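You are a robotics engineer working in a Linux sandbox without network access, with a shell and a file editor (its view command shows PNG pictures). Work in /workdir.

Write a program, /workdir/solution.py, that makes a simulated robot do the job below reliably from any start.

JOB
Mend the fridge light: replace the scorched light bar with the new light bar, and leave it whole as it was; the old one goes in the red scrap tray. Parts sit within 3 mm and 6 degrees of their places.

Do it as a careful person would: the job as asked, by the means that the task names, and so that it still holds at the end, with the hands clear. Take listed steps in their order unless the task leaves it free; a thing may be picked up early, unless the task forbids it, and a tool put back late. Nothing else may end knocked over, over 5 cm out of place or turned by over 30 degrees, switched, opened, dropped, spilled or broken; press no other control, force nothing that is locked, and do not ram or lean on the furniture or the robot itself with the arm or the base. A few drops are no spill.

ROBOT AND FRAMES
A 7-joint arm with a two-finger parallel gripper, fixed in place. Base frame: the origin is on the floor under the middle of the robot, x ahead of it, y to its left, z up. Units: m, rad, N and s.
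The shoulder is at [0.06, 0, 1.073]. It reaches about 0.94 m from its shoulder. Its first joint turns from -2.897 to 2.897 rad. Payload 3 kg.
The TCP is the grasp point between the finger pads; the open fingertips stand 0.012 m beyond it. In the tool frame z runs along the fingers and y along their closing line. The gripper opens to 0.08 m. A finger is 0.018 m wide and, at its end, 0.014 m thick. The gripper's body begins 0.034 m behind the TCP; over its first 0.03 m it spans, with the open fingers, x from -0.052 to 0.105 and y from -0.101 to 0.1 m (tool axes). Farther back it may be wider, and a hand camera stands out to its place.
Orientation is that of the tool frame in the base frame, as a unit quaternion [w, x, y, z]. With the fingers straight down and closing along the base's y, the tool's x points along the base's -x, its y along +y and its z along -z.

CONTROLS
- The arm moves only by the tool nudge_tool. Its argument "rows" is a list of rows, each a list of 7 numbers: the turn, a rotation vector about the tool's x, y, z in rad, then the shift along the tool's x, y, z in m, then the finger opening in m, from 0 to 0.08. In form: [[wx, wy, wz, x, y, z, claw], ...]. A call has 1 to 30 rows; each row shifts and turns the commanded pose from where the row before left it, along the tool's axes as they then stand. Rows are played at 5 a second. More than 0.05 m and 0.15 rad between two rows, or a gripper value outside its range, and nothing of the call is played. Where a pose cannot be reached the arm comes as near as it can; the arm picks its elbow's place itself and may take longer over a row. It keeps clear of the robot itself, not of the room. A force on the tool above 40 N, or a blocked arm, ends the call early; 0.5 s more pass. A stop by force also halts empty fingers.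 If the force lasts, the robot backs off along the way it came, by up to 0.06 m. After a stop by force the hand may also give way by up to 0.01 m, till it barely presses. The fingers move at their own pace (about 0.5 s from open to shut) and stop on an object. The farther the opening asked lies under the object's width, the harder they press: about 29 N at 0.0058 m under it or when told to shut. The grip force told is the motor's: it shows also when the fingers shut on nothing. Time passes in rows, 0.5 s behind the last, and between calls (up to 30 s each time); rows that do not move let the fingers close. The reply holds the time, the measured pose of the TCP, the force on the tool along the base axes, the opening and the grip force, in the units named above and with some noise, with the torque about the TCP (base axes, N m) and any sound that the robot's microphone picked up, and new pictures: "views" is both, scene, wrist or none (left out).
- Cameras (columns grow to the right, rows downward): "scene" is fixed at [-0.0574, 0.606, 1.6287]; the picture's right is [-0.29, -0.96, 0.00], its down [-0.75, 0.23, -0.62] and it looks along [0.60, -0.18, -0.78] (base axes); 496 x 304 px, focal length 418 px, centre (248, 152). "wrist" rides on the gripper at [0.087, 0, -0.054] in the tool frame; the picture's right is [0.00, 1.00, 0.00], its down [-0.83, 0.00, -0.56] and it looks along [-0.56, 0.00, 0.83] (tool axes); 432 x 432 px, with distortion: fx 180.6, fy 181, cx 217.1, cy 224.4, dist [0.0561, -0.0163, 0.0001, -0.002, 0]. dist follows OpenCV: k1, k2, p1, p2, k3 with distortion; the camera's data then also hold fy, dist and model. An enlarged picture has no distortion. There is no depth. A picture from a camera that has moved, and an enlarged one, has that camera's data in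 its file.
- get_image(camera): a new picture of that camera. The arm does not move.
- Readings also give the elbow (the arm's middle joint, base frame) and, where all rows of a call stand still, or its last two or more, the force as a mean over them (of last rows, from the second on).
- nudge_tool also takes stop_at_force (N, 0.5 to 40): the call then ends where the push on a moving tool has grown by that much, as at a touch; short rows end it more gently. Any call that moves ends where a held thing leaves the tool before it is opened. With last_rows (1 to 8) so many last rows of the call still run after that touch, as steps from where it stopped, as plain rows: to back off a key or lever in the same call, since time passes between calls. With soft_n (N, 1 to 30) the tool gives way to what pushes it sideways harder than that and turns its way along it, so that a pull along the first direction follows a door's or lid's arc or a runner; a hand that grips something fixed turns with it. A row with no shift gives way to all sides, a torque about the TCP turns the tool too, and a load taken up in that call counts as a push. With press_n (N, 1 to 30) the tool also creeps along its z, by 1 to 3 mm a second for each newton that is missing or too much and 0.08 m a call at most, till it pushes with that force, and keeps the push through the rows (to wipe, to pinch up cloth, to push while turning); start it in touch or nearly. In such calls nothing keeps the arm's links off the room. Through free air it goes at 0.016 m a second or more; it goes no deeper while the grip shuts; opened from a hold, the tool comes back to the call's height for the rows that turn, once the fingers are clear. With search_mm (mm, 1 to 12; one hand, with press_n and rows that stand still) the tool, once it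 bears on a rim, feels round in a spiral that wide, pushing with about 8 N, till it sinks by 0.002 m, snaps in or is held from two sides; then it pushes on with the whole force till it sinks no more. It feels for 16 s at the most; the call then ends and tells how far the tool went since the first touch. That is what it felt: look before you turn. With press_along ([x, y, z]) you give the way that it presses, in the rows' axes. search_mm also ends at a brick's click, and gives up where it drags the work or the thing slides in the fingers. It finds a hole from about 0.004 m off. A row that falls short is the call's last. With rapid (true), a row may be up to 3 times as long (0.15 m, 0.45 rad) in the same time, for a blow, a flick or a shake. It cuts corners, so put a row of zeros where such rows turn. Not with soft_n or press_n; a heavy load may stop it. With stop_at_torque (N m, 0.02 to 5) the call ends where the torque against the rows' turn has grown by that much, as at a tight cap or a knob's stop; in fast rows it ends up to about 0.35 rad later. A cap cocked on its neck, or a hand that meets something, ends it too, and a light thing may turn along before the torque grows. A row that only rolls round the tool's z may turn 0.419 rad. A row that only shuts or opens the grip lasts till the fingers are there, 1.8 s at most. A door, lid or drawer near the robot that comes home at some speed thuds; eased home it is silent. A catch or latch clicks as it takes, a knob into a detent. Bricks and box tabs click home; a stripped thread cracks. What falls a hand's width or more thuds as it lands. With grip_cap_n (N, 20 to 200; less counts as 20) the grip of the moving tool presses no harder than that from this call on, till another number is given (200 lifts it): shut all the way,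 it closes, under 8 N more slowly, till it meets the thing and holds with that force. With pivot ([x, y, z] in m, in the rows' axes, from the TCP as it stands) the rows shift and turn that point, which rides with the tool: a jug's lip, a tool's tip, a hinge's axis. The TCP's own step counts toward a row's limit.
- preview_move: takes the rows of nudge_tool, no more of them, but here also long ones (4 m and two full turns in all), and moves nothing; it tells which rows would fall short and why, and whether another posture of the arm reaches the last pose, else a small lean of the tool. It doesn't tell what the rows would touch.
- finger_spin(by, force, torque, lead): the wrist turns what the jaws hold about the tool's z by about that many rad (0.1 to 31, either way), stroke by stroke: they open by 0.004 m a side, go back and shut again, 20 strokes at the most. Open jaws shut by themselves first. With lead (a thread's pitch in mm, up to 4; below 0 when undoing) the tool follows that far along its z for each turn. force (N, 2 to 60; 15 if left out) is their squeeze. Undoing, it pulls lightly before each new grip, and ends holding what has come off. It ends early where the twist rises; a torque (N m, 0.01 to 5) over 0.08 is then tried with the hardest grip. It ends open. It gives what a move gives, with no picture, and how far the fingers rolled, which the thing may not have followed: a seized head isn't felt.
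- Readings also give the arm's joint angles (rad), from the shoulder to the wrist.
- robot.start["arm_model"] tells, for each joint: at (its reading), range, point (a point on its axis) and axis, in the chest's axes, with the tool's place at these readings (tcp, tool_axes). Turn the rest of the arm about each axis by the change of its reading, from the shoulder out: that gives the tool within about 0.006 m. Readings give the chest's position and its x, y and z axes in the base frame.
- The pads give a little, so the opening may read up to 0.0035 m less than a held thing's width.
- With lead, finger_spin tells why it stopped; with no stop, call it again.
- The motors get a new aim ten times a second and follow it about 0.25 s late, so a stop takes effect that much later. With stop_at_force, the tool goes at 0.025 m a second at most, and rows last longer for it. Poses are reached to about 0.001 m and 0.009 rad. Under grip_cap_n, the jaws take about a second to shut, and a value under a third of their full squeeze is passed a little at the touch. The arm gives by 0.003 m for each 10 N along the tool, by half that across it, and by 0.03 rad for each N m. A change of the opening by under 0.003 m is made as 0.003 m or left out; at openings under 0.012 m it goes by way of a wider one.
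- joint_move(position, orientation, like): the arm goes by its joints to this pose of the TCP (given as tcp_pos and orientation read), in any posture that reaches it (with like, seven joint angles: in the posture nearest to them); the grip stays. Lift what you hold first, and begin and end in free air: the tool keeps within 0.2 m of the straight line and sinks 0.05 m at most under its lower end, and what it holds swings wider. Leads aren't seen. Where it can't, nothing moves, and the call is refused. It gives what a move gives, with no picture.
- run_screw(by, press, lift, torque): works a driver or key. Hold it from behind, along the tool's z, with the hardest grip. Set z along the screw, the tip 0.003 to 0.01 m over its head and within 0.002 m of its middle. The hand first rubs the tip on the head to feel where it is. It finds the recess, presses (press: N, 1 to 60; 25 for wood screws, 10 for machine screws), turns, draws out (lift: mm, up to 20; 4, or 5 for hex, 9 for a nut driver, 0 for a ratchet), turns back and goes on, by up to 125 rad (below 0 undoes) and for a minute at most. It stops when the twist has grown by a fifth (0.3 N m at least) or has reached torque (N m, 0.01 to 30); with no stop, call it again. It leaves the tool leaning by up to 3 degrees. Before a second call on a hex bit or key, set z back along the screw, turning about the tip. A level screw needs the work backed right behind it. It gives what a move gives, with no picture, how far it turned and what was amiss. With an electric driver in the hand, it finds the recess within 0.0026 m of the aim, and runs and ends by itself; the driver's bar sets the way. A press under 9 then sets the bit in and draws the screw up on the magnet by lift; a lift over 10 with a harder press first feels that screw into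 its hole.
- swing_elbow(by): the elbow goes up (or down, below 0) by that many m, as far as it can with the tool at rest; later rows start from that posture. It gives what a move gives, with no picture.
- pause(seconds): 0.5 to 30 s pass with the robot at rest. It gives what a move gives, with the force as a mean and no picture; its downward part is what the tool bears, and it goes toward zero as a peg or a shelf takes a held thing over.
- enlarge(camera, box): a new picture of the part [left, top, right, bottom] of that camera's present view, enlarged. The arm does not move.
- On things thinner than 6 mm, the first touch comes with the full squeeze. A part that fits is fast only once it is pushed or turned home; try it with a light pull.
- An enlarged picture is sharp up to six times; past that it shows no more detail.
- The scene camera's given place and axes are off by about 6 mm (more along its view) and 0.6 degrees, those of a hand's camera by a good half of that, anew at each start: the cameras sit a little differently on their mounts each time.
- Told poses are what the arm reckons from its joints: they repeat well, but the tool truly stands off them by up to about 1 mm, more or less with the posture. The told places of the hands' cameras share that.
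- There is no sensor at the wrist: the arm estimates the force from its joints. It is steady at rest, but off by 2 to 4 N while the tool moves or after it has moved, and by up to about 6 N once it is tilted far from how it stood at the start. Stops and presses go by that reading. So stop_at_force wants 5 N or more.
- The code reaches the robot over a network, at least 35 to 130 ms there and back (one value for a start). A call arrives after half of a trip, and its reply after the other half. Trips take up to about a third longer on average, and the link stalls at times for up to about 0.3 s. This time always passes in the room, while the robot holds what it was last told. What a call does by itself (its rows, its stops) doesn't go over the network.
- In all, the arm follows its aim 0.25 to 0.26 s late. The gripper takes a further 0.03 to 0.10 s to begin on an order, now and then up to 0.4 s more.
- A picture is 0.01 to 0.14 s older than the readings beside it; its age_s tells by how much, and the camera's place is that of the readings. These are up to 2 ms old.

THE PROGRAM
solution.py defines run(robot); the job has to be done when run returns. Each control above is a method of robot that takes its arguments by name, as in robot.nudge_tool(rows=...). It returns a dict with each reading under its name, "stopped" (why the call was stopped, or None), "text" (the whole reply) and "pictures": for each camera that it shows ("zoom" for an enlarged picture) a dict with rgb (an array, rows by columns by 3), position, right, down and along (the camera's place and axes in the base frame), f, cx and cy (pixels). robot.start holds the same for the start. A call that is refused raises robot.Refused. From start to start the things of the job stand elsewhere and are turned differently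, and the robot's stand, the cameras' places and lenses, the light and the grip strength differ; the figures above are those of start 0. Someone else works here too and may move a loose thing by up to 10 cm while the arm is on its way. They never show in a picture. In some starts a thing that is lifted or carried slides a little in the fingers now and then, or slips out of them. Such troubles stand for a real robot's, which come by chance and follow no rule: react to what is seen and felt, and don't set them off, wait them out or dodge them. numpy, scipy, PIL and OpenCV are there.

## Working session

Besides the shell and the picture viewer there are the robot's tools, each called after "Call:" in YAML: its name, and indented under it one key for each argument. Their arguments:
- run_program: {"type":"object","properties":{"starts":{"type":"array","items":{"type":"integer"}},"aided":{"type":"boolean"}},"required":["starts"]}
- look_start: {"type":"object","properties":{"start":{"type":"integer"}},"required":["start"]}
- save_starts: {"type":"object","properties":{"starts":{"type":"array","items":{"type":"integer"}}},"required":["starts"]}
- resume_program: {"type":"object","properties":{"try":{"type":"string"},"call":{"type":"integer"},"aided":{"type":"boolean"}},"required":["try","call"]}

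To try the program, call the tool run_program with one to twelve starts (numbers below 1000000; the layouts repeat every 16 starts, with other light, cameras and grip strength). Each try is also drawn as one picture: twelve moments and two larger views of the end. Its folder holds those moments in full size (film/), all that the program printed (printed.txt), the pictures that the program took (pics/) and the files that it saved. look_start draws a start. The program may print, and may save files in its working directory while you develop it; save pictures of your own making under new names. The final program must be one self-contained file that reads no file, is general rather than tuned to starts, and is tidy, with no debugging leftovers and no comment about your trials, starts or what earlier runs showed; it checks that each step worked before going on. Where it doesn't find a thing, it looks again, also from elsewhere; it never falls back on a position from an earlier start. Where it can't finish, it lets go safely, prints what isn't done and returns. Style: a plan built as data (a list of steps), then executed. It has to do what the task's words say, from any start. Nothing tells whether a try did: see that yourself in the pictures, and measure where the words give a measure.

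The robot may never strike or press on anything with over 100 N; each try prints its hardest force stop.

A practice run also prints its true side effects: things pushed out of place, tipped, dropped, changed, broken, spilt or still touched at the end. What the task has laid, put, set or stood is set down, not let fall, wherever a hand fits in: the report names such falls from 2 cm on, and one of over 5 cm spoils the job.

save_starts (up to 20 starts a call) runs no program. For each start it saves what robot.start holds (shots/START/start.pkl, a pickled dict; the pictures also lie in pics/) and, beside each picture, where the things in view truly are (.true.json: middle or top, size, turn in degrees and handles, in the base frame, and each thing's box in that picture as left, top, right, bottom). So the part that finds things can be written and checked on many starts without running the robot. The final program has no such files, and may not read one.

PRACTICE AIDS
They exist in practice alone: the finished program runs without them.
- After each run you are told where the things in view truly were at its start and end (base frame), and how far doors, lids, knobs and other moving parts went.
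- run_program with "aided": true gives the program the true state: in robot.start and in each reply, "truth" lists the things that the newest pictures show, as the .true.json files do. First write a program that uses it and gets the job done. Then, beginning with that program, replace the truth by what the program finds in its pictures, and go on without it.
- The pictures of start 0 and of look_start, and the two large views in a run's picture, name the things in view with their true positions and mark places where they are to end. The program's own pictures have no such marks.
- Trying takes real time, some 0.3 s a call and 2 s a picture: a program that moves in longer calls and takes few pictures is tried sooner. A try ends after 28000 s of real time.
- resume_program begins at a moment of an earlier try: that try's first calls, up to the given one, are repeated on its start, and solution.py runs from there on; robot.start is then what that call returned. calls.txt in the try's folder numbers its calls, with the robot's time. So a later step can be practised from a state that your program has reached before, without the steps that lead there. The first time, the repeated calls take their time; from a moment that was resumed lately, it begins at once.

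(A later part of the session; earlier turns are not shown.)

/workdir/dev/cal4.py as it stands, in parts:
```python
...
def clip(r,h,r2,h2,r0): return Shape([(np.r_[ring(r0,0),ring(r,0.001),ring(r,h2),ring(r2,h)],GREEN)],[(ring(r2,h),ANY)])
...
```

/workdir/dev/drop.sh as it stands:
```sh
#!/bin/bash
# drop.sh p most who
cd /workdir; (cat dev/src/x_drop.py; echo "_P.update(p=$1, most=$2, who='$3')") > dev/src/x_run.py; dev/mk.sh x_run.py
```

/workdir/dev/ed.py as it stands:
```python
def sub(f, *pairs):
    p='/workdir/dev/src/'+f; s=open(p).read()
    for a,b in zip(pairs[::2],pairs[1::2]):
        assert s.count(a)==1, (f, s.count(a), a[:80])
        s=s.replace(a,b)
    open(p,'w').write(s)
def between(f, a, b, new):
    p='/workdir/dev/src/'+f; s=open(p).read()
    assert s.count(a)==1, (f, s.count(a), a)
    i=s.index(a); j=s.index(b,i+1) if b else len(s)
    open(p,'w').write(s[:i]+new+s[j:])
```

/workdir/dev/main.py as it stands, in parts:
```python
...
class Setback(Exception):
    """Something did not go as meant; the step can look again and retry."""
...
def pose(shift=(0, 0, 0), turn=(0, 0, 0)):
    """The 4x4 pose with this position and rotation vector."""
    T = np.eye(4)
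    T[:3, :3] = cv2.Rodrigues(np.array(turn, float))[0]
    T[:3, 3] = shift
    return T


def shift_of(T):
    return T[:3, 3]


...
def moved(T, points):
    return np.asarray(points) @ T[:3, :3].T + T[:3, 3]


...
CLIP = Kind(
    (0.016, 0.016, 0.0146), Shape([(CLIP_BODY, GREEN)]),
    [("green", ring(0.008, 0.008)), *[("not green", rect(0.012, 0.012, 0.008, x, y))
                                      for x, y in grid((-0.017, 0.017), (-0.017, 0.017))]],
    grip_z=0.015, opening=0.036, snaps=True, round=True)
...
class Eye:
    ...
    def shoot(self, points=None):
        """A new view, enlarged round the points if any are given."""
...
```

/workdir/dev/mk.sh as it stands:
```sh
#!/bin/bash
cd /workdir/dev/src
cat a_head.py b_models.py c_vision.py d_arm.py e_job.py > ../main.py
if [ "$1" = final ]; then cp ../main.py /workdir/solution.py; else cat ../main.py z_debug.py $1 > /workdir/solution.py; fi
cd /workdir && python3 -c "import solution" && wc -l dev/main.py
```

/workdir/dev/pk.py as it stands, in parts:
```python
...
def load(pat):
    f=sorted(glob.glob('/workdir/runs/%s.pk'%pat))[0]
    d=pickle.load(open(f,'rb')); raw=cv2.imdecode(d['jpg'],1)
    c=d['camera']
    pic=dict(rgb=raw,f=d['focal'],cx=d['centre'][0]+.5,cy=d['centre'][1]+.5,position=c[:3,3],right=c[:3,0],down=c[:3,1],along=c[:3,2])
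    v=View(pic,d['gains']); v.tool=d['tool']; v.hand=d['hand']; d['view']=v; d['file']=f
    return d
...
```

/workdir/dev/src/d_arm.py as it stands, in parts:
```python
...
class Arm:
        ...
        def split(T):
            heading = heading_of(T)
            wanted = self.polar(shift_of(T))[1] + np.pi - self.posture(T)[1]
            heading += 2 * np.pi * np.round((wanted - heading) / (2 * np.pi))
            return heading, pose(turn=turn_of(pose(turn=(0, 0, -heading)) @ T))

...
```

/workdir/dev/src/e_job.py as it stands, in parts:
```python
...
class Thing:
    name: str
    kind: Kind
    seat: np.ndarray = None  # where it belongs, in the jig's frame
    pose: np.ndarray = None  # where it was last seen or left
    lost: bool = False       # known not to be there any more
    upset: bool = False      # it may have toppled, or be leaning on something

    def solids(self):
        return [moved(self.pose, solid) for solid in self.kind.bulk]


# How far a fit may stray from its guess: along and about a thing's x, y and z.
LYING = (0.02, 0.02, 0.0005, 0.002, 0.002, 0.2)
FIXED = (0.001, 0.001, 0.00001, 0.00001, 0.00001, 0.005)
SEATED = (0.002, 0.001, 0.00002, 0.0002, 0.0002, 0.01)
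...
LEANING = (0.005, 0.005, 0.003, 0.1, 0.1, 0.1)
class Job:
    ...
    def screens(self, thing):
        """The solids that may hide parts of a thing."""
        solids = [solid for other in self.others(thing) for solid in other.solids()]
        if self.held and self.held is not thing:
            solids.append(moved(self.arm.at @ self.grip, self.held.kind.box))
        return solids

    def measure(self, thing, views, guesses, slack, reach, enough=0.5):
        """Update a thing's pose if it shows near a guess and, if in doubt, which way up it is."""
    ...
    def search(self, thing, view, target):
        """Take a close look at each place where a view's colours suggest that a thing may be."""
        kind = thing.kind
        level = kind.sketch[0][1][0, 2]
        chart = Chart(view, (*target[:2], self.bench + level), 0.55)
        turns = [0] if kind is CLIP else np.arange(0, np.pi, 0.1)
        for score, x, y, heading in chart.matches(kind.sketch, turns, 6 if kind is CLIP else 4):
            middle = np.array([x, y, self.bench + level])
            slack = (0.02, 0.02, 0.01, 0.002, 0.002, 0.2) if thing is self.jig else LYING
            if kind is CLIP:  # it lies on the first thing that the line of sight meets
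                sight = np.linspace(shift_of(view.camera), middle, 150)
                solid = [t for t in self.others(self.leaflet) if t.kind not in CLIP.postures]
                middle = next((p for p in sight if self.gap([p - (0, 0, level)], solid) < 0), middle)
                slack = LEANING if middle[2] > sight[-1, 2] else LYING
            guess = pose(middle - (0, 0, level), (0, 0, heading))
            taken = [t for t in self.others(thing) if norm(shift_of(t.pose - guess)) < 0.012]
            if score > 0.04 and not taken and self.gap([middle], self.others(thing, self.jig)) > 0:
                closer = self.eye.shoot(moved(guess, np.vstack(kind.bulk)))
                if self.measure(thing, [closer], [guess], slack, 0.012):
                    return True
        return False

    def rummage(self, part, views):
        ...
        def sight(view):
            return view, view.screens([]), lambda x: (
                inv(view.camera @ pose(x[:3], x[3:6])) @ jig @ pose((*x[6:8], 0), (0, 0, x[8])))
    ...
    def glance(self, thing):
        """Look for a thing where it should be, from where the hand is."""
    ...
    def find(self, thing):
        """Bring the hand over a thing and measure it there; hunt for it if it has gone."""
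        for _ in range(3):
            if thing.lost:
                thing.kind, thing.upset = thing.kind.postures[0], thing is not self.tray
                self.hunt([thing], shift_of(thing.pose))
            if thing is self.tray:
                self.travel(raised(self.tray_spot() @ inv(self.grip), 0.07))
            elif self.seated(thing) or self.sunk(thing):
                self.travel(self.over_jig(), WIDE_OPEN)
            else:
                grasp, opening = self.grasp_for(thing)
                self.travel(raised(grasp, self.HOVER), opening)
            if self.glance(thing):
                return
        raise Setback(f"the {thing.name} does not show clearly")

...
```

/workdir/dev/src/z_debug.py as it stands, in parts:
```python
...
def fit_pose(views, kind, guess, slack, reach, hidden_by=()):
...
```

```bash
cd /workdir/dev && cat > t_z.py <<'EOF'
from pk import *
import os,re
rows=[]
for f in sorted(glob.glob('/workdir/runs/0[23]*/fit/*_CLIP.pk')):
    if not re.search(r'_\d+_(UPTURNED_|LYING_)?CLIP.pk',f): continue
    d=pickle.load(open(f,'rb'))
    if d['reach']<0.011 or d['sup']<0.8 or not d.get('truth'): continue
    d=load(f[len('/workdir/runs/'):-3]); v=d['view']; kind=getattr(M,d['name'])
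    tr=[t for t in d['truth'] if t['name']=='push clip']
    if not tr: continue
    t=min(tr,key=lambda t:norm(np.array(t['centre'])[:2]-d['T'][:2,3]))
    zt=t['centre'][2]-0.74-0.0075
    T,s=fit_pose([v],kind,[d['T']],(0.02,0.02,0.03,0.002,0.002,0.2),0.003,d['hidden'])
    print(f.split('/')[3],os.path.basename(f)[:-3].ljust(24),'true z %5.1f tilt %3s  old %5.1f (%.2f)  free %5.1f (%.2f)'%(zt*1000,t['tilt'],(d['T'][2,3]-.74)*1000,d['sup'],(T[2,3]-.74)*1000,s))
EOF
python3 t_z.py | head -70
```

```text
020_start2 164_48_CLIP              true z  -0.5 tilt   0  old   0.0 (1.00)  free  -3.8 (1.00)
022_start0 080_23_CLIP              true z  -0.5 tilt 180  old  -0.2 (0.96)  free  -2.6 (0.96)
022_start0 080_24_UPTURNED_CLIP     true z  -0.5 tilt 180  old  -0.3 (0.96)  free  -4.6 (0.96)
025_start6 232_54_CLIP              true z  -0.5 tilt   0  old  -0.4 (1.00)  free  -5.1 (1.00)
027_start4 180_47_CLIP              true z  -0.5 tilt   0  old  -0.5 (1.00)  free  -7.4 (1.00)
027_start5 187_69_LYING_CLIP        true z   0.5 tilt  87  old  -0.0 (1.00)  free  -3.4 (1.00)
027_start7 085_25_LYING_CLIP        true z   0.5 tilt  87  old  -0.0 (0.96)  free  -6.0 (0.96)
027_start8 085_23_CLIP              true z  -0.5 tilt 180  old   0.1 (1.00)  free  -4.9 (1.00)
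031_start1 060_19_LYING_CLIP        true z   0.5 tilt  87  old   0.9 (1.00)  free  -4.6 (1.00)
031_start1 175_51_CLIP              true z  -0.5 tilt   0  old   0.9 (1.00)  free  -3.7 (1.00)
031_start15 075_21_CLIP              true z  27.5 tilt   0  old   5.2 (1.00)  free  15.7 (1.00)
031_start15 080_27_UPTURNED_CLIP     true z  27.5 tilt   0  old   5.0 (1.00)  free  12.7 (1.00)
031_start15 085_32_CLIP              true z  27.5 tilt   0  old   5.2 (1.00)  free  14.1 (1.00)
031_start15 090_37_CLIP              true z  27.5 tilt   0  old   5.4 (1.00)  free  15.6 (1.00)
031_start15 095_42_CLIP              true z  27.5 tilt   0  old   5.3 (1.00)  free  18.2 (1.00)
031_start15 100_47_CLIP              true z  27.5 tilt   0  old   5.2 (1.00)  free  15.5 (1.00)
031_start15 105_52_CLIP              true z  27.5 tilt   0  old   5.3 (1.00)  free  14.5 (1.00)
031_start15 110_57_CLIP              true z  27.5 tilt   0  old   5.2 (1.00)  free  15.9 (1.00)
031_start15 115_62_CLIP              true z  27.5 tilt   0  old   5.2 (1.00)  free  22.8 (1.00)
031_start15 120_68_UPTURNED_CLIP     true z  27.5 tilt   0  old   5.0 (1.00)  free  16.3 (1.00)
031_start15 125_73_CLIP              true z  27.5 tilt   0  old   5.0 (1.00)  free  15.9 (1.00)
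031_start15 130_78_CLIP              true z  27.5 tilt   0  old   5.2 (1.00)  free  15.5 (1.00)
031_start15 135_83_CLIP              true z  27.5 tilt   0  old   5.2 (1.00)  free  16.3 (1.00)
031_start15 140_88_CLIP              true z  27.5 tilt   0  old   5.3 (1.00)  free  16.1 (1.00)
031_start15 145_93_CLIP              true z  27.5 tilt   0  old   5.2 (1.00)  free  21.9 (1.00)
031_start15 150_98_CLIP              true z  27.5 tilt   0  old   5.2 (1.00)  free  21.1 (1.00)
031_start15 155_103_CLIP             true z  27.5 tilt   0  old   5.2 (1.00)  free  23.3 (1.00)
031_start15 160_108_CLIP             true z  27.5 tilt   0  old   5.5 (1.00)  free  19.2 (1.00)
031_start15 165_114_UPTURNED_CLIP    true z  27.5 tilt   0  old   5.1 (1.00)  free  19.1 (1.00)
031_start15 170_119_CLIP             true z  27.5 tilt   0  old   5.1 (1.00)  free  17.5 (1.00)
031_start15 175_124_CLIP             true z  27.5 tilt   0  old   5.1 (1.00)  free  22.5 (1.00)
031_start15 180_129_CLIP             true z  27.5 tilt   0  old   5.5 (1.00)  free  14.6 (1.00)
031_start15 185_134_CLIP             true z  27.5 tilt   0  old   5.3 (1.00)  free  21.8 (1.00)
031_start15 190_139_CLIP             true z  27.5 tilt   0  old   5.2 (1.00)  free  21.5 (1.00)
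031_start2 093_32_CLIP              true z  -0.5 tilt 180  old  -0.0 (1.00)  free  -2.3 (1.00)
031_start2 151_55_LYING_CLIP        true z   0.5 tilt  87  old  -0.0 (1.00)  free  -5.8 (1.00)
031_start3 151_40_CLIP              true z  -0.5 tilt   0  old  -0.6 (1.00)  free  -3.9 (1.00)
031_start3 179_49_LYING_CLIP        true z   0.5 tilt  88  old  -0.5 (1.00)  free  -1.4 (1.00)
031_start9 060_19_LYING_CLIP        true z   0.5 tilt  90  old  -0.3 (1.00)  free  -2.9 (1.00)
031_start9 078_27_CLIP              true z  -0.5 tilt 180  old  -0.3 (1.00)  free  -3.2 (1.00)
```

```bash
cd /workdir && PYTHONPATH=dev python3 - <<'EOF'
from ed import *
sub('e_job.py', '''    upset: bool = False      # it may have toppled, or be leaning on something
''', '''    upset: bool = False      # it may have toppled, or be leaning on something
    sighting: View = None    # the view in which it was last found
''',
'''LYING = (0.02, 0.02, 0.0005, 0.002, 0.002, 0.2)
''', '''LEVEL = (0.02, 0.02, 0.01, 0.002, 0.002, 0.2)
LYING = (0.02, 0.02, 0.0005, 0.002, 0.002, 0.2)
''',
'''            slack = (0.02, 0.02, 0.01, 0.002, 0.002, 0.2) if thing is self.jig else LYING
''', '',
'''                slack = LEANING if middle[2] > sight[-1, 2] else LYING
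''', '',
'''                closer = self.eye.shoot(moved(guess, np.vstack(kind.bulk)))
                if self.measure(thing, [closer], [guess], slack, 0.012):
                    return True
        return False
''', '''                thing.sighting = self.eye.shoot(moved(guess, np.vstack(kind.bulk)))
                slack = LEVEL if thing is self.jig else LYING
                if self.measure(thing, [thing.sighting], [guess], slack, 0.012):
                    return True
        return False

    def gauge(self, clip):
        """Tell how high a clip lies by where, along the line it was sighted on, it shows from here."""
        towards = shift_of(clip.sighting.camera - clip.pose)
        guesses = [pose(towards * rise / towards[2]) @ clip.pose
                   for rise in (0, 0.01, -0.01, 0.02, 0.03, 0.04)]
        views = clip.sighting, self.eye.shoot(np.vstack([moved(T, CLIP.box) for T in guesses]))
        clip.pose = fit_pose(views, clip.kind, guesses, LEVEL, 0.004, self.screens(clip))[0]
''',
'''        for _ in range(3):
            if thing.lost:
                thing.kind, thing.upset''', '''        for _ in range(3):
            hunted = thing.lost
            if hunted:
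                thing.kind, thing.upset''',
'''            if self.glance(thing):
                return
        raise Setback(f"the {thing.name} does not show''', '''            if hunted and thing.kind in CLIP.postures:
                self.gauge(thing)
            if self.glance(thing):
                return
        raise Setback(f"the {thing.name} does not show''')
EOF
dev/mk.sh; cd dev; cat > t_z2.py <<'EOF'
from pk import *
import os,re
for run in sorted(glob.glob('/workdir/runs/0[23]*')):
    fs=sorted(f for f in glob.glob(run+'/fit/*_CLIP.pk'))
    far=None;n=0
    for f in fs:
        d=pickle.load(open(f,'rb'))
        if d['reach']>0.011:
            if d['sup']>0.6 and (far is None or far[1]['n']!=d['n'] or d['sup']>far[1]['sup']+0.02): far=(f,d)
        elif far and d.get('truth') and n<3:
            a=load(far[0][len('/workdir/runs/'):-3]); b=load(f[len('/workdir/runs/'):-3]); far=None; n+=1
            kind=getattr(M,a['name']); P=a['T']
            t=min([t for t in d['truth'] if t['name']=='push clip'],key=lambda t:norm(np.array(t['centre'])[:2]-P[:2,3]))
            tw_=shift_of(a['view'].camera-P)
            g=[pose(tw_*r/tw_[2])@P for r in (0,0.01,-0.01,0.02,0.03,0.04)]
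            T,s=fit_pose([a['view'],b['view']],kind,g,LEVEL,0.004,b['hidden'])
            print(os.path.basename(run),a['n'],a['name'].ljust(14),'true z %5.1f tilt %3s old %5.1f  two %5.1f (%.2f) dxy'%((t['centre'][2]-.7475)*1000,t['tilt'],(P[2,3]-.74)*1000,(T[2,3]-.74)*1000,s),((T[:2,3]-t['centre'][:2])*1000).round(1))
EOF
python3 t_z2.py
```

```text
1448 dev/main.py
020_start2 164 CLIP           true z  -0.5 tilt   0 old   0.0  two   0.4 (0.87) dxy [0.4 0. ]
022_start0 80 CLIP           true z  -0.5 tilt 180 old  -0.2  two   2.7 (0.77) dxy [-0.2 -0. ]
025_start6 232 CLIP           true z  -0.5 tilt   0 old  -0.4  two   0.1 (1.00) dxy [-0.8  0.8]
027_start2 104 LYING_CLIP     true z  51.5 tilt  44 old  56.8  two  53.0 (0.32) dxy [-0.6 -0.7]
027_start2 129 CLIP           true z  45.5 tilt   0 old  56.7  two  49.5 (0.36) dxy [ 0.4 -1.7]
027_start2 141 CLIP           true z  45.5 tilt   0 old  56.7  two  48.8 (0.56) dxy [0.2 0.1]
027_start4 180 CLIP           true z  -0.5 tilt   0 old  -0.5  two  -0.2 (0.96) dxy [-0.6 -0.4]
027_start5 187 LYING_CLIP     true z   0.5 tilt  87 old  -0.0  two   0.7 (1.00) dxy [-0.2 -0.3]
027_start7 85 LYING_CLIP     true z   0.5 tilt  87 old  -0.0  two   0.3 (0.91) dxy [0.1 0.1]
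027_start8 85 CLIP           true z  -0.5 tilt 180 old   0.1  two   3.6 (0.86) dxy [ 0.9 -0.1]
031_start1 60 LYING_CLIP     true z   0.5 tilt  87 old   0.9  two   1.0 (0.83) dxy [ 0.9 -0.1]
031_start1 175 CLIP           true z  -0.5 tilt   0 old   0.9  two   1.8 (0.95) dxy [0.2 0.4]
031_start11 60 LYING_CLIP     true z   0.5 tilt  89 old  -1.3  two  -0.2 (0.91) dxy [-1.   0.7]
031_start15 75 CLIP           true z  27.5 tilt   0 old   5.2  two  29.1 (0.92) dxy [-0.5  0.2]
031_start15 80 UPTURNED_CLIP  true z  27.5 tilt   0 old   5.0  two  27.3 (0.95) dxy [-0.3  0.6]
031_start15 85 CLIP           true z  27.5 tilt   0 old   5.2  two  28.4 (1.00) dxy [-0.5  1. ]
031_start2 60 LYING_CLIP     true z   0.5 tilt  87 old  -0.0  two   2.3 (0.90) dxy [0.9 0.1]
031_start2 93 CLIP           true z  -0.5 tilt 180 old  -0.0  two   1.9 (0.80) dxy [-0.1 -0.4]
031_start2 151 LYING_CLIP     true z   0.5 tilt  87 old  -0.0  two  -1.1 (0.86) dxy [-0.4 -0.7]
031_start3 151 CLIP           true z  -0.5 tilt   0 old  -0.6  two  -0.3 (1.00) dxy [ 1.2 -0.5]
031_start3 179 LYING_CLIP     true z   0.5 tilt  88 old  -0.5  two  -0.4 (0.75) dxy [ 0.7 -1.5]
031_start9 60 LYING_CLIP     true z   0.5 tilt  90 old  -0.3  two   0.0 (0.88) dxy [-0.7  0.2]
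031_start9 78 CLIP           true z  -0.5 tilt 180 old  -0.3  two   2.8 (0.87) dxy [-0.8  0.8]
```

```bash
cd /workdir && PYTHONPATH=dev python3 - <<'EOF'
from ed import *
sub('e_job.py', '''        clip.pose = fit_pose(views, clip.kind, guesses, LEVEL, 0.004, self.screens(clip))[0]
''', '''        found, _ = fit_pose(views, clip.kind, guesses, LEVEL, 0.004, self.screens(clip))
        if abs(found[2, 3] - clip.pose[2, 3]) > 0.004:
            clip.pose = found
''')
EOF
dev/drop.sh 0.7 1 "clip"
```

```text
1450 dev/main.py
```

Call:
run_program:
  starts: [15,2,7,12,5,10]
  aided: true

```text
start 15: the program ran to its end; ended at 343 s after 217 calls; force stops 0; side effects: none; picture: runs/032_start15/film.png
truly, at the start (base frame, m): new light bar middle [0.592, 0.336, 0.746], turned 106.0 degrees; reflector middle [0.485, 0.4, 0.792], turned -90.0 degrees; diffuser middle [0.485, 0.4, 0.802], turned -90.0 degrees; push clip middle [0.485, 0.456, 0.804], turned -90.0 degrees; push clip middle [0.485, 0.344, 0.804], turned -90.0 degrees; light cover middle [0.485, 0.4, 0.795], turned -90.0 degrees; scorched light bar middle [0.485, 0.4, 0.78], turned -90.0 degrees; red scrap tray top [0.649, 0.106, 0.744], turned 16.0 degrees; scrap tray middle [0.649, 0.106, 0.752], turned 16.0 degrees; leaflet middle [0.772, 0.537, 0.873], turned -86.0 degrees
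truly, at the end (base frame, m): new light bar middle [0.485, 0.401, 0.78], turned 90.0 degrees; reflector middle [0.486, 0.4, 0.792], turned -90.0 degrees; diffuser middle [0.485, 0.4, 0.802], turned -90.0 degrees; push clip middle [0.485, 0.456, 0.804], turned -92.0 degrees; push clip middle [0.485, 0.344, 0.804], turned 101.0 degrees; light cover middle [0.485, 0.4, 0.795], turned -90.0 degrees; scorched light bar middle [0.65, 0.106, 0.75], turned -164.0 degrees; red scrap tray top [0.649, 0.106, 0.744], turned 16.0 degrees
calls 217 pics 49 ['the arm was stopped on its way']

start 2: the program ran to its end; ended at 408 s after 242 calls; force stops 0; side effects: none; picture: runs/032_start2/film.png
truly, at the start (base frame, m): new light bar middle [0.551, 0.542, 0.746], turned 44.0 degrees; reflector middle [0.343, 0.626, 0.792], turned -45.0 degrees; diffuser middle [0.343, 0.626, 0.802], turned -45.0 degrees; push clip middle [0.303, 0.665, 0.804], turned -45.0 degrees; push clip middle [0.383, 0.586, 0.804], turned -45.0 degrees; light cover middle [0.343, 0.626, 0.795], turned -45.0 degrees; scorched light bar middle [0.343, 0.626, 0.78], turned -45.0 degrees; red scrap tray top [0.473, 0.373, 0.744], turned -34.0 degrees; scrap tray middle [0.473, 0.373, 0.752], turned -34.0 degrees
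truly, at the end (base frame, m): new light bar middle [0.343, 0.626, 0.78], turned -45.0 degrees; reflector middle [0.343, 0.626, 0.792], turned -45.0 degrees; diffuser middle [0.344, 0.626, 0.802], turned -45.0 degrees; push clip middle [0.303, 0.665, 0.804], turned 97.0 degrees; push clip middle [0.383, 0.586, 0.804], turned 161.0 degrees; light cover middle [0.343, 0.626, 0.795], turned -45.0 degrees; scorched light bar middle [0.473, 0.373, 0.75], turned -33.0 degrees; red scrap tray top [0.473, 0.373, 0.744], turned -34.0 degrees; scrap tray middle [0.473, 0.373, 0.752], turned -34.0 degrees
calls 242 pics 55 ['the arm was stopped on its way', 'the arm was stopped on its way']

start 7: the program ran to its end; ended at 537 s after 288 calls; force stops 0; side effects: none; picture: runs/032_start7/film.png
truly, at the start (base frame, m): new light bar middle [0.442, 0.546, 0.746], turned -31.0 degrees; reflector middle [0.131, 0.626, 0.792], turned -45.0 degrees; diffuser middle [0.131, 0.626, 0.802], turned -45.0 degrees; push clip middle [0.091, 0.665, 0.804], turned -45.0 degrees; push clip middle [0.17, 0.586, 0.804], turned -45.0 degrees; light cover middle [0.131, 0.626, 0.795], turned -45.0 degrees; scorched light bar middle [0.131, 0.626, 0.78], turned -45.0 degrees; red scrap tray top [0.276, 0.409, 0.744], turned -30.0 degrees; scrap tray middle [0.276, 0.409, 0.752], turned -30.0 degrees
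truly, at the end (base frame, m): new light bar middle [0.131, 0.626, 0.78], turned -45.0 degrees; reflector middle [0.131, 0.626, 0.792], turned -45.0 degrees; diffuser middle [0.131, 0.626, 0.802], turned -45.0 degrees; push clip middle [0.091, 0.665, 0.804], turned 172.0 degrees; push clip middle [0.17, 0.586, 0.804], turned 63.0 degrees; light cover middle [0.131, 0.626, 0.795], turned -45.0 degrees; scorched light bar middle [0.276, 0.409, 0.75], turned -30.0 degrees; red scrap tray top [0.276, 0.409, 0.744], turned -30.0 degrees; scrap tray middle [0.276, 0.409, 0.752], turned -30.0 degrees
calls 288 pics 62 ['the arm was stopped on its way', 'the arm was stopped on its way']

start 12: the program ran to its end; ended at 432 s after 247 calls; force stops 1, the hardest at 40 N; side effects: none; picture: runs/032_start12/film.png
truly, at the start (base frame, m): new light bar middle [0.441, 0.698, 0.746], turned -21.0 degrees; reflector middle [0.237, 0.732, 0.792], turned -45.0 degrees; diffuser middle [0.237, 0.732, 0.802], turned -45.0 degrees; push clip middle [0.197, 0.771, 0.804], turned -45.0 degrees; push clip middle [0.276, 0.692, 0.804], turned -45.0 degrees; light cover middle [0.237, 0.732, 0.795], turned -45.0 degrees; red scrap tray top [0.546, 0.554, 0.744], turned -123.0 degrees
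truly, at the end (base frame, m): new light bar middle [0.237, 0.732, 0.78], turned -45.0 degrees; reflector middle [0.237, 0.732, 0.792], turned -45.0 degrees; diffuser middle [0.237, 0.732, 0.802], turned -45.0 degrees; push clip middle [0.197, 0.771, 0.804], turned 90.0 degrees; push clip middle [0.276, 0.692, 0.804], turned 56.0 degrees; light cover middle [0.237, 0.732, 0.795], turned -45.0 degrees; scorched light bar middle [0.547, 0.554, 0.75], turned -123.0 degrees; red scrap tray top [0.546, 0.554, 0.744], turned -123.0 degrees
calls 247 pics 57 ['the arm was stopped on its way', 'the arm was stopped on its way']

start 5: the program ran to its end; ended at 372 s after 230 calls; force stops 0; side effects: none; picture: runs/032_start5/film.png
truly, at the start (base frame, m): new light bar middle [0.424, 0.517, 0.746], turned -80.0 degrees; reflector middle [0.272, 0.626, 0.792], turned -45.0 degrees; diffuser middle [0.272, 0.626, 0.802], turned -45.0 degrees; push clip middle [0.233, 0.665, 0.804], turned -45.0 degrees; push clip middle [0.312, 0.586, 0.804], turned -45.0 degrees; light cover middle [0.272, 0.626, 0.795], turned -45.0 degrees; scorched light bar middle [0.272, 0.626, 0.78], turned -45.0 degrees; red scrap tray top [0.296, 0.381, 0.744], turned -48.0 degrees; scrap tray middle [0.296, 0.381, 0.752], turned -48.0 degrees
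truly, at the end (base frame, m): new light bar middle [0.272, 0.627, 0.78], turned -45.0 degrees; reflector middle [0.272, 0.627, 0.792], turned -45.0 degrees; diffuser middle [0.272, 0.627, 0.802], turned -45.0 degrees; push clip middle [0.233, 0.665, 0.804], turned 158.0 degrees; push clip middle [0.312, 0.586, 0.804], turned -30.0 degrees; light cover middle [0.272, 0.626, 0.795], turned -45.0 degrees; scorched light bar middle [0.296, 0.381, 0.75], turned -48.0 degrees; red scrap tray top [0.296, 0.381, 0.744], turned -48.0 degrees; scrap tray middle [0.296, 0.381, 0.752], turned -48.0 degrees
calls 230 pics 52 ['the arm was stopped on its way', 'the arm was stopped on its way']

start 10: the program ran to its end; ended at 113 s after 61 calls; force stops 0; side effects: none; picture: runs/032_start10/film.png
truly, at the start (base frame, m): new light bar middle [0.503, 0.673, 0.746], turned -156.0 degrees; reflector middle [0.307, 0.732, 0.792], turned -45.0 degrees; diffuser middle [0.307, 0.732, 0.802], turned -45.0 degrees; push clip middle [0.268, 0.772, 0.804], turned -45.0 degrees; push clip middle [0.347, 0.692, 0.804], turned -45.0 degrees; light cover middle [0.307, 0.732, 0.795], turned -45.0 degrees; scorched light bar middle [0.307, 0.732, 0.78], turned -45.0 degrees; red scrap tray top [0.594, 0.498, 0.744], turned 40.0 degrees; scrap tray middle [0.594, 0.498, 0.752], turned 40.0 degrees
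truly, at the end (base frame, m): new light bar middle [0.503, 0.673, 0.746], turned -156.0 degrees; reflector middle [0.307, 0.732, 0.792], turned -45.0 degrees; diffuser middle [0.343, 0.555, 0.746], turned -45.0 degrees; push clip middle [0.268, 0.772, 0.804], turned -45.0 degrees; push clip middle [0.576, 0.782, 0.748], turned -96.0 degrees; light cover middle [0.211, 0.635, 0.761], turned -45.0 degrees; scorched light bar middle [0.307, 0.732, 0.78], turned -45.0 degrees; red scrap tray top [0.594, 0.498, 0.744], turned 40.0 degrees
Stopped: the first clip cannot be reached.
Not done: pull the first clip; pull the second clip; lift the reflector off; lay the scorched bar in the scrap tray; set the new bar on the pins; put the reflector back; push the second clip home; push the first clip home; put the diffuser back; snap the cover on.
calls 61 pics 18 ['the arm was stopped on its way', 'the first clip cannot be reached', 'the first clip cannot be reached']
```

```bash
cd /workdir && dev/mk.sh && cp -r dev/src dev/src_v3
```

```text
1450 dev/main.py
```

Call:
run_program:
  starts: [100,101,102,103,104,105,106,107,108,109,110,111]
  aided: true

```text
start 100: the program ran to its end; ended at 342 s after 217 calls; force stops 0; side effects: none; picture: runs/033_start100/film.png
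truly, at the start (base frame, m): new light bar middle [0.63, 0.587, 0.746], turned -90.0 degrees; reflector middle [0.272, 0.697, 0.792], turned -45.0 degrees; diffuser middle [0.272, 0.697, 0.802], turned -45.0 degrees; push clip middle [0.233, 0.736, 0.804], turned -45.0 degrees; push clip middle [0.312, 0.657, 0.804], turned -45.0 degrees; light cover middle [0.272, 0.697, 0.795], turned -45.0 degrees; scorched light bar middle [0.272, 0.697, 0.78], turned -45.0 degrees; red scrap tray top [0.43, 0.522, 0.744], turned 100.0 degrees; scrap tray middle [0.43, 0.522, 0.752], turned 100.0 degrees
truly, at the end (base frame, m): new light bar middle [0.273, 0.696, 0.78], turned -45.0 degrees; reflector middle [0.273, 0.697, 0.792], turned -45.0 degrees; diffuser middle [0.273, 0.697, 0.802], turned -45.0 degrees; push clip middle [0.233, 0.736, 0.804], turned -44.0 degrees; push clip middle [0.312, 0.657, 0.804], turned -47.0 degrees; light cover middle [0.272, 0.697, 0.795], turned -45.0 degrees; scorched light bar middle [0.43, 0.522, 0.75], turned -80.0 degrees; red scrap tray top [0.43, 0.523, 0.744], turned 100.0 degrees; scrap tray middle [0.43, 0.523, 0.752], turned 100.0 degrees
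calls 217 pics 49

start 101: the program ran to its end; ended at 322 s after 203 calls; force stops 0; side effects: none; picture: runs/033_start101/film.png
truly, at the start (base frame, m): new light bar middle [0.424, 0.517, 0.746], turned -80.0 degrees; reflector middle [0.272, 0.626, 0.792], turned -45.0 degrees; diffuser middle [0.272, 0.626, 0.802], turned -45.0 degrees; push clip middle [0.233, 0.665, 0.804], turned -45.0 degrees; push clip middle [0.312, 0.586, 0.804], turned -45.0 degrees; light cover middle [0.272, 0.626, 0.795], turned -45.0 degrees; scorched light bar middle [0.272, 0.626, 0.78], turned -45.0 degrees; red scrap tray top [0.296, 0.381, 0.744], turned -48.0 degrees; scrap tray middle [0.296, 0.381, 0.752], turned -48.0 degrees
truly, at the end (base frame, m): new light bar middle [0.272, 0.626, 0.78], turned -45.0 degrees; reflector middle [0.273, 0.626, 0.792], turned -45.0 degrees; diffuser middle [0.273, 0.626, 0.802], turned -45.0 degrees; push clip middle [0.233, 0.665, 0.804], turned -46.0 degrees; push clip middle [0.312, 0.586, 0.804], turned -46.0 degrees; light cover middle [0.272, 0.626, 0.795], turned -45.0 degrees; scorched light bar middle [0.297, 0.382, 0.75], turned -48.0 degrees; red scrap tray top [0.296, 0.381, 0.744], turned -48.0 degrees; scrap tray middle [0.296, 0.381, 0.752], turned -48.0 degrees
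calls 203 pics 46

start 102: the program ran to its end; ended at 327 s after 217 calls; force stops 0; side effects: none; picture: runs/033_start102/film.png
truly, at the start (base frame, m): new light bar middle [0.557, 0.639, 0.746], turned 151.0 degrees; reflector middle [0.202, 0.697, 0.792], turned -45.0 degrees; diffuser middle [0.202, 0.697, 0.802], turned -45.0 degrees; push clip middle [0.162, 0.736, 0.804], turned -45.0 degrees; push clip middle [0.241, 0.657, 0.804], turned -45.0 degrees; light cover middle [0.202, 0.697, 0.795], turned -45.0 degrees; scorched light bar middle [0.202, 0.697, 0.78], turned -45.0 degrees; red scrap tray top [0.423, 0.48, 0.744], turned 20.0 degrees; scrap tray middle [0.423, 0.48, 0.752], turned 20.0 degrees
truly, at the end (base frame, m): new light bar middle [0.201, 0.697, 0.78], turned 135.0 degrees; reflector middle [0.201, 0.697, 0.792], turned -45.0 degrees; diffuser middle [0.202, 0.697, 0.802], turned -45.0 degrees; push clip middle [0.162, 0.736, 0.804], turned -44.0 degrees; push clip middle [0.241, 0.657, 0.804], turned -45.0 degrees; light cover middle [0.202, 0.697, 0.795], turned -45.0 degrees; scorched light bar middle [0.423, 0.482, 0.75], turned 20.0 degrees; red scrap tray top [0.423, 0.481, 0.744], turned 20.0 degrees; scrap tray middle [0.423, 0.481, 0.752], turned 20.0 degrees
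calls 217 pics 49

start 103: the program ran to its end; ended at 315 s after 203 calls; force stops 0; side effects: none; picture: runs/033_start103/film.png
truly, at the start (base frame, m): new light bar middle [0.442, 0.546, 0.746], turned -31.0 degrees; reflector middle [0.131, 0.626, 0.792], turned -45.0 degrees; diffuser middle [0.131, 0.626, 0.802], turned -45.0 degrees; push clip middle [0.091, 0.665, 0.804], turned -45.0 degrees; push clip middle [0.17, 0.586, 0.804], turned -45.0 degrees; light cover middle [0.131, 0.626, 0.795], turned -45.0 degrees; scorched light bar middle [0.131, 0.626, 0.78], turned -45.0 degrees; red scrap tray top [0.276, 0.409, 0.744], turned -30.0 degrees; scrap tray middle [0.276, 0.409, 0.752], turned -30.0 degrees
truly, at the end (base frame, m): new light bar middle [0.131, 0.626, 0.78], turned -45.0 degrees; reflector middle [0.131, 0.626, 0.792], turned -45.0 degrees; diffuser middle [0.131, 0.626, 0.802], turned -45.0 degrees; push clip middle [0.091, 0.665, 0.804], turned -45.0 degrees; push clip middle [0.17, 0.586, 0.804], turned -46.0 degrees; light cover middle [0.131, 0.626, 0.795], turned -45.0 degrees; scorched light bar middle [0.276, 0.409, 0.75], turned -30.0 degrees; red scrap tray top [0.276, 0.409, 0.744], turned -30.0 degrees; scrap tray middle [0.276, 0.409, 0.752], turned -30.0 degrees
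calls 203 pics 46

start 104: the program ran to its end; ended at 336 s after 203 calls; force stops 0; side effects: none; picture: runs/033_start104/film.png
truly, at the start (base frame, m): new light bar middle [0.43, 0.579, 0.746], turned 43.0 degrees; reflector middle [0.131, 0.626, 0.792], turned -45.0 degrees; diffuser middle [0.131, 0.626, 0.802], turned -45.0 degrees; push clip middle [0.091, 0.665, 0.804], turned -45.0 degrees; push clip middle [0.17, 0.586, 0.804], turned -45.0 degrees; light cover middle [0.131, 0.626, 0.795], turned -45.0 degrees; scorched light bar middle [0.131, 0.626, 0.78], turned -45.0 degrees; red scrap tray top [0.27, 0.483, 0.744], turned -147.0 degrees; scrap tray middle [0.27, 0.483, 0.752], turned -147.0 degrees
truly, at the end (base frame, m): new light bar middle [0.131, 0.627, 0.78], turned -45.0 degrees; reflector middle [0.13, 0.626, 0.792], turned -45.0 degrees; diffuser middle [0.131, 0.626, 0.802], turned -45.0 degrees; push clip middle [0.091, 0.665, 0.804], turned -45.0 degrees; push clip middle [0.17, 0.586, 0.804], turned -45.0 degrees; light cover middle [0.131, 0.626, 0.795], turned -45.0 degrees; scorched light bar middle [0.27, 0.484, 0.75], turned 33.0 degrees; red scrap tray top [0.27, 0.483, 0.744], turned -147.0 degrees; scrap tray middle [0.27, 0.483, 0.752], turned -147.0 degrees; leaflet middle [0.27, 0.85, 0.873], turned -31.0 degrees
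calls 203 pics 46

start 105: the program ran to its end; ended at 2 s after 2 calls; force stops 0; side effects: none; picture: runs/033_start105/film.png
truly, at the start (base frame, m): new light bar middle [0.307, 0.55, 0.746], turned -134.0 degrees; reflector middle [0.307, 0.732, 0.792], turned -45.0 degrees; diffuser middle [0.307, 0.732, 0.802], turned -45.0 degrees; push clip middle [0.268, 0.772, 0.804], turned -45.0 degrees; light cover middle [0.307, 0.732, 0.795], turned -45.0 degrees; scorched light bar middle [0.307, 0.732, 0.78], turned -45.0 degrees; red scrap tray top [0.543, 0.554, 0.744], turned 119.0 degrees
truly, at the end (base frame, m): new light bar middle [0.307, 0.55, 0.746], turned -134.0 degrees; reflector middle [0.307, 0.732, 0.792], turned -45.0 degrees; diffuser middle [0.307, 0.732, 0.802], turned -45.0 degrees; push clip middle [0.268, 0.772, 0.804], turned -45.0 degrees; light cover middle [0.307, 0.732, 0.795], turned -45.0 degrees; scorched light bar middle [0.307, 0.732, 0.78], turned -45.0 degrees; red scrap tray top [0.543, 0.554, 0.744], turned 119.0 degrees
Stopped: the arm was stopped on its way.
Not done: find the light, the tray and the new bar; take the cover off; take the diffuser out; pull the first clip; pull the second clip; lift the reflector off; lay the scorched bar in the scrap tray; set the new bar on the pins; put the reflector back; push the second clip home; push the first clip home; put the diffuser back; snap the cover on.
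calls 2 pics 0 ['the arm was stopped on its way']

start 106: the program ran to its end; ended at 332 s after 203 calls; force stops 0; side effects: none; picture: runs/033_start106/film.png
truly, at the start (base frame, m): new light bar middle [0.503, 0.673, 0.746], turned -156.0 degrees; reflector middle [0.307, 0.732, 0.792], turned -45.0 degrees; diffuser middle [0.307, 0.732, 0.802], turned -45.0 degrees; push clip middle [0.268, 0.772, 0.804], turned -45.0 degrees; push clip middle [0.347, 0.692, 0.804], turned -45.0 degrees; light cover middle [0.307, 0.732, 0.795], turned -45.0 degrees; scorched light bar middle [0.307, 0.732, 0.78], turned -45.0 degrees; red scrap tray top [0.594, 0.498, 0.744], turned 40.0 degrees
truly, at the end (base frame, m): new light bar middle [0.307, 0.733, 0.78], turned 135.0 degrees; reflector middle [0.307, 0.733, 0.792], turned -45.0 degrees; diffuser middle [0.307, 0.733, 0.802], turned -45.0 degrees; push clip middle [0.268, 0.772, 0.804], turned -46.0 degrees; push clip middle [0.347, 0.692, 0.804], turned -47.0 degrees; light cover middle [0.307, 0.732, 0.795], turned -45.0 degrees; scorched light bar middle [0.594, 0.498, 0.75], turned 41.0 degrees; red scrap tray top [0.594, 0.498, 0.744], turned 40.0 degrees
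calls 203 pics 46

start 107: the program ran to its end; ended at 322 s after 204 calls; force stops 0; side effects: none; picture: runs/033_start107/film.png
truly, at the start (base frame, m): new light bar middle [0.717, 0.165, 0.746], turned -167.0 degrees; reflector middle [0.485, 0.5, 0.792], turned -90.0 degrees; diffuser middle [0.485, 0.5, 0.802], turned -90.0 degrees; push clip middle [0.485, 0.556, 0.804], turned -90.0 degrees; push clip middle [0.485, 0.444, 0.804], turned -90.0 degrees; light cover middle [0.485, 0.5, 0.795], turned -90.0 degrees; red scrap tray top [0.364, 0.325, 0.744], turned -75.0 degrees; scrap tray middle [0.364, 0.325, 0.752], turned -75.0 degrees; leaflet middle [0.726, 0.506, 0.873], turned -91.0 degrees
truly, at the end (base frame, m): new light bar middle [0.486, 0.501, 0.78], turned -90.0 degrees; reflector middle [0.485, 0.5, 0.792], turned -90.0 degrees; diffuser middle [0.485, 0.5, 0.802], turned -90.0 degrees; push clip middle [0.485, 0.556, 0.804], turned -91.0 degrees; push clip middle [0.485, 0.444, 0.804], turned -91.0 degrees; light cover middle [0.485, 0.5, 0.795], turned -90.0 degrees; scorched light bar middle [0.365, 0.326, 0.75], turned -76.0 degrees; red scrap tray top [0.364, 0.326, 0.744], turned -75.0 degrees; scrap tray middle [0.364, 0.326, 0.752], turned -75.0 degrees; leaflet middle [0.726, 0.506, 0.873], turned -91.0 degrees
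calls 204 pics 46

start 108: the program ran to its end; ended at 511 s after 310 calls; force stops 0; side effects: none; picture: runs/033_start108/film.png
truly, at the start (base frame, m): new light bar middle [0.441, 0.698, 0.746], turned -21.0 degrees; reflector middle [0.237, 0.732, 0.792], turned -45.0 degrees; diffuser middle [0.237, 0.732, 0.802], turned -45.0 degrees; push clip middle [0.197, 0.771, 0.804], turned -45.0 degrees; push clip middle [0.276, 0.692, 0.804], turned -45.0 degrees; light cover middle [0.237, 0.732, 0.795], turned -45.0 degrees; scorched light bar middle [0.237, 0.732, 0.78], turned -45.0 degrees; red scrap tray top [0.546, 0.554, 0.744], turned -123.0 degrees; scrap tray middle [0.546, 0.554, 0.752], turned -123.0 degrees
truly, at the end (base frame, m): new light bar middle [0.236, 0.732, 0.78], turned -44.0 degrees; reflector middle [0.237, 0.732, 0.792], turned -45.0 degrees; diffuser middle [0.237, 0.733, 0.802], turned -45.0 degrees; push clip middle [0.197, 0.771, 0.804], turned -47.0 degrees; push clip middle [0.276, 0.692, 0.804], turned -46.0 degrees; light cover middle [0.14, 0.636, 0.761], turned -45.0 degrees; scorched light bar middle [0.548, 0.553, 0.75], turned -123.0 degrees; red scrap tray top [0.546, 0.554, 0.744], turned -123.0 degrees
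Stopped: gave up on the cover: the cover does not go into its seat.
Not done: snap the cover on.
calls 310 pics 97 ['the arm was stopped on its way', 'the arm was stopped on its way', 'the arm was stopped on its way', 'the cover does not go into its seat', 'the cover does not go into its seat', 'the cover does not go into its seat', 'the cover does not go into its seat', 'the cover does not go into its seat', 'gave up on the cover: the cover does not go into its seat']

start 109: the program ran to its end; ended at 317 s after 203 calls; force stops 0; side effects: none; picture: runs/033_start109/film.png
truly, at the start (base frame, m): new light bar middle [0.508, 0.642, 0.746], turned -168.0 degrees; reflector middle [0.201, 0.697, 0.792], turned -45.0 degrees; diffuser middle [0.201, 0.697, 0.802], turned -45.0 degrees; push clip middle [0.162, 0.736, 0.804], turned -45.0 degrees; push clip middle [0.241, 0.657, 0.804], turned -45.0 degrees; light cover middle [0.201, 0.697, 0.795], turned -45.0 degrees; scorched light bar middle [0.201, 0.697, 0.78], turned -45.0 degrees; red scrap tray top [0.338, 0.412, 0.744], turned -11.0 degrees; scrap tray middle [0.338, 0.412, 0.752], turned -11.0 degrees
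truly, at the end (base frame, m): new light bar middle [0.201, 0.697, 0.78], turned 135.0 degrees; reflector middle [0.202, 0.696, 0.792], turned -45.0 degrees; diffuser middle [0.201, 0.696, 0.802], turned -45.0 degrees; push clip middle [0.162, 0.736, 0.804], turned -45.0 degrees; push clip middle [0.241, 0.657, 0.804], turned -45.0 degrees; light cover middle [0.201, 0.697, 0.795], turned -45.0 degrees; scorched light bar middle [0.338, 0.411, 0.75], turned -11.0 degrees; red scrap tray top [0.338, 0.412, 0.744], turned -11.0 degrees; scrap tray middle [0.338, 0.412, 0.752], turned -11.0 degrees
calls 203 pics 46

start 110: the program ran to its end; ended at 329 s after 203 calls; force stops 0; side effects: none; picture: runs/033_start110/film.png
truly, at the start (base frame, m): new light bar middle [0.497, 0.573, 0.746], turned -5.0 degrees; reflector middle [0.307, 0.661, 0.792], turned -45.0 degrees; diffuser middle [0.307, 0.661, 0.802], turned -45.0 degrees; push clip middle [0.268, 0.701, 0.804], turned -45.0 degrees; push clip middle [0.347, 0.622, 0.804], turned -45.0 degrees; light cover middle [0.307, 0.661, 0.795], turned -45.0 degrees; red scrap tray top [0.424, 0.384, 0.744], turned -84.0 degrees; scrap tray middle [0.424, 0.384, 0.752], turned -84.0 degrees
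truly, at the end (base frame, m): new light bar middle [0.307, 0.662, 0.78], turned -45.0 degrees; reflector middle [0.308, 0.662, 0.792], turned -45.0 degrees; diffuser middle [0.308, 0.662, 0.802], turned -45.0 degrees; push clip middle [0.268, 0.701, 0.804], turned -46.0 degrees; push clip middle [0.347, 0.622, 0.804], turned -46.0 degrees; light cover middle [0.307, 0.661, 0.795], turned -45.0 degrees; scorched light bar middle [0.425, 0.385, 0.75], turned -84.0 degrees; red scrap tray top [0.424, 0.385, 0.744], turned -84.0 degrees; scrap tray middle [0.424, 0.385, 0.752], turned -84.0 degrees
calls 203 pics 46

start 111: the program ran to its end; ended at 304 s after 203 calls; force stops 0; side effects: none; picture: runs/033_start111/film.png
truly, at the start (base frame, m): new light bar middle [0.592, 0.335, 0.746], turned 106.0 degrees; reflector middle [0.485, 0.4, 0.792], turned -90.0 degrees; diffuser middle [0.485, 0.4, 0.802], turned -90.0 degrees; push clip middle [0.485, 0.456, 0.804], turned -90.0 degrees; push clip middle [0.485, 0.344, 0.804], turned -90.0 degrees; light cover middle [0.485, 0.4, 0.795], turned -90.0 degrees; scorched light bar middle [0.485, 0.4, 0.78], turned -90.0 degrees; red scrap tray top [0.649, 0.105, 0.744], turned 16.0 degrees; scrap tray middle [0.649, 0.105, 0.752], turned 16.0 degrees
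truly, at the end (base frame, m): new light bar middle [0.486, 0.4, 0.78], turned 90.0 degrees; reflector middle [0.486, 0.4, 0.792], turned -90.0 degrees; diffuser middle [0.486, 0.399, 0.802], turned -91.0 degrees; push clip middle [0.485, 0.456, 0.804], turned -90.0 degrees; push clip middle [0.485, 0.344, 0.804], turned -91.0 degrees; light cover middle [0.485, 0.4, 0.795], turned -90.0 degrees; scorched light bar middle [0.65, 0.106, 0.75], turned -164.0 degrees; red scrap tray top [0.649, 0.105, 0.744], turned 16.0 degrees
calls 203 pics 46
```

```bash
cd /workdir && cat runs/033_start105/log.txt | cut -c1-420; cat runs/033_start105/calls.txt | cut -c1-600 | head; echo; grep -n "stopped in\|!!" runs/033_start108/log.txt | grep -v touch | cut -c1-300 | head -20
```

```text
hunt (cpu 0.1)
  #1 t0.8 n17  at -97.6 438.9 1046.3 | 0 -3 -3142  err 236.5 -386.5 -2.1 | 105 -205 -934  F [-1.8, 1.3, 0.8] w80.0/80 g0 q7 1.77,0.99,0.62 stopped in row 2: the arm was blocked (arm near the robot's  
  #2 t1.7 n0 {'by': 0.2} at -97.5 438.7 1046.1 | 0 -3 -3142  err -0.2 -0.0 -0.2 | 0 0 0  F [-1.8, 1.0, 1.1] w80.0/-1 g0 q7 1.77,0.99,0.62  ['out of reach, approached as far as the arm can: row 1']
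!! Setback the arm was stopped on its way
withdraw (cpu 0.1)
1 0.8 s nudge_tool
2 1.7 s swing_elbow

18:  #12 t25.8 n12 {'stop_at_force': 6} at -0.4 0.4 95.0 | 1 -2 -3  err -0.4 0.4 21.4 | 1 -2 -3  F [-1.7, -1.0, 2.2] w19.8/20 g0 q7 -0.84,0.98,0.39 stopped in row 4: the force on the tool changed by as much a 
53:  #28 t59.9 n7 {'stop_at_force': 6} at -0.7 -137.3 31.7 | -2 4 4  err 0.7 -0.2 8.6 | -2 4 4  F [-1.1, -0.1, 1.4] w50.4/0 g34 q7 -0.61,0.64,0.41 stopped in row 4: the force on the tool changed by as much a 
79:  #43 t82.3 n7 {'stop_at_force': 6} at 148.5 -99.1 16.8 | 2 1 -4  err -0.6 0.5 8.5 | 2 -4 -4  F [-2.1, -1.7, 1.4] w25.2/0 g34 q7 -0.81,0.53,0.38 stopped in row 5: the force on the tool changed by as much a 
105:  #58 t104.1 n7 {'stop_at_force': 6} at 162.0 -37.1 15.0 | 1 20 -4  err -0.6 0.1 8.9 | 1 2 -4  F [-2.0, -0.7, 3.3] w15.1/0 g34 q7 -0.91,0.63,0.41 stopped in row 5: the force on the tool changed by as much a 
131:  #73 t126.8 n7 {'stop_at_force': 6} at -201.4 -137.0 15.9 | 1 9 -4  err -0.7 0.1 8.9 | 1 -3 -4  F [-1.4, -0.5, 1.8] w15.1/0 g34 q7 -0.53,1.02,0.42 stopped in row 5: the force on the tool changed by as much a 
157:  #88 t150.9 n7 {'stop_at_force': 6} at 288.3 -61.3 14.3 | -1 -3 -4  err 1.2 0.8 8.4 | -1 4 -4  F [-1.0, 0.0, 1.3] w33.1/0 g34 q7 -1.06,0.52,0.36 stopped in row 6: the force on the tool changed by as much a 
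209:  #116 t197.2 n7 {'stop_at_force': 6} at 346.2 92.9 21.1 | -2 -1 -1364  err 0.3 1.0 8.9 | -1 4 0  F [-0.2, 0.3, 1.9] w23.4/0 g34 q7 -0.04,0.84,0.20 stopped in row 4: the force on the tool changed by as much a 
227:  #127 t214.3 n16  at 116.6 87.4 95.6 | 2 -4 326  err 128.6 87.6 0.0 | 2 -3 329  F [0.0, -0.2, 0.7] w0.0/0 g24 q7 -1.36,1.12,0.46 stopped in row 6: the held thing left the tool; the commande 
228:!! Setback the arm was stopped on its way
256:  #142 t248.0 n6 {'stop_at_force': 6} at 0.3 0.3 51.7 | 0 0 -7  err 0.7 0.0 7.5 | -0 -3 -3  F [-0.9, -0.3, 1.4] w23.4/0 g34 q7 -1.02,0.91,0.01 stopped in row 5: the force on the tool changed by as much a 
283:  #158 t289.7 n6 {'stop_at_force': 6} at 0.6 0.8 61.1 | -2 -1 -5  err 0.2 0.4 6.2 | -2 5 -1  F [-1.1, 0.3, 0.6] w33.1/0 g34 q7 -1.00,0.92,0.05 stopped in row 6: the force on the tool changed by as much a 
309:  #173 t311.5 n6 {'stop_at_force': 6} at -55.8 0.7 74.2 | 3 25 -2  err -0.0 0.3 8.6 | 3 2 1  F [-0.9, -0.5, 1.6] w15.1/0 g34 q7 -0.93,1.03,0.11 stopped in row 5: the force on the tool changed by as much a 
336:  #189 t336.1 n6 {'stop_at_force': 6} at 55.7 0.3 73.1 | 2 12 -2  err 0.1 0.3 8.5 | 2 2 1  F [-0.3, -0.1, 1.2] w15.1/0 g34 q7 -1.04,0.84,0.11 stopped in row 3: the force on the tool changed by as much a 
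364:  #205 t362.0 n6 {'stop_at_force': 6} at -1.5 0.9 72.5 | 0 0 -5  err -0.7 0.9 5.8 | -0 4 0  F [-1.1, -0.9, 1.8] w25.2/0 g34 q7 -0.95,0.94,0.14 stopped in row 6: the force on the tool changed by as much a 
383:  #216 t377.6 n12  at 0.1 -32.2 110.5 | -6 -0 0  err 0.6 -31.9 -0.3 | -6 0 3  F [0.0, -0.7, 1.1] w0.0/0 g24 q7 -0.92,0.92,0.18 stopped in row 9: the held thing left the tool; the commande 
384:!! Setback the arm was stopped on its way
448:  #247 t425.1 n15  at 5.2 -67.7 110.5 | -7 -3 43  err 5.8 -67.5 0.3 | -7 0 46  F [0.5, -0.2, 1.5] w0.0/0 g18 q7 -0.96,0.84,0.11 stopped in row 10: the held thing left the tool; the command 
449:!! Setback the arm was stopped on its way
498:  #272 t459.6 n7 {'stop_at_force': 6} at 0.0 -136.5 34.9 | 0 -6 3  err -0.2 0.7 10.9 | 0 0 3  F [0.9, -0.8, 0.6] w52.2/0 g34 q7 -0.78,0.61,0.17 stopped in row 5: the force on the tool changed by as much a 
521:  #285 t476.2 n8 {'stop_at_force': 6} at -0.4 -0.7 104.6 | 0 4 -4  err -0.9 -0.1 31.5 | -3 9 0  F [-0.9, 0.6, 0.7] w50.4/0 g34 q7 -0.94,0.98,0.18 stopped in row 4: the force on the tool changed by as much a 
```

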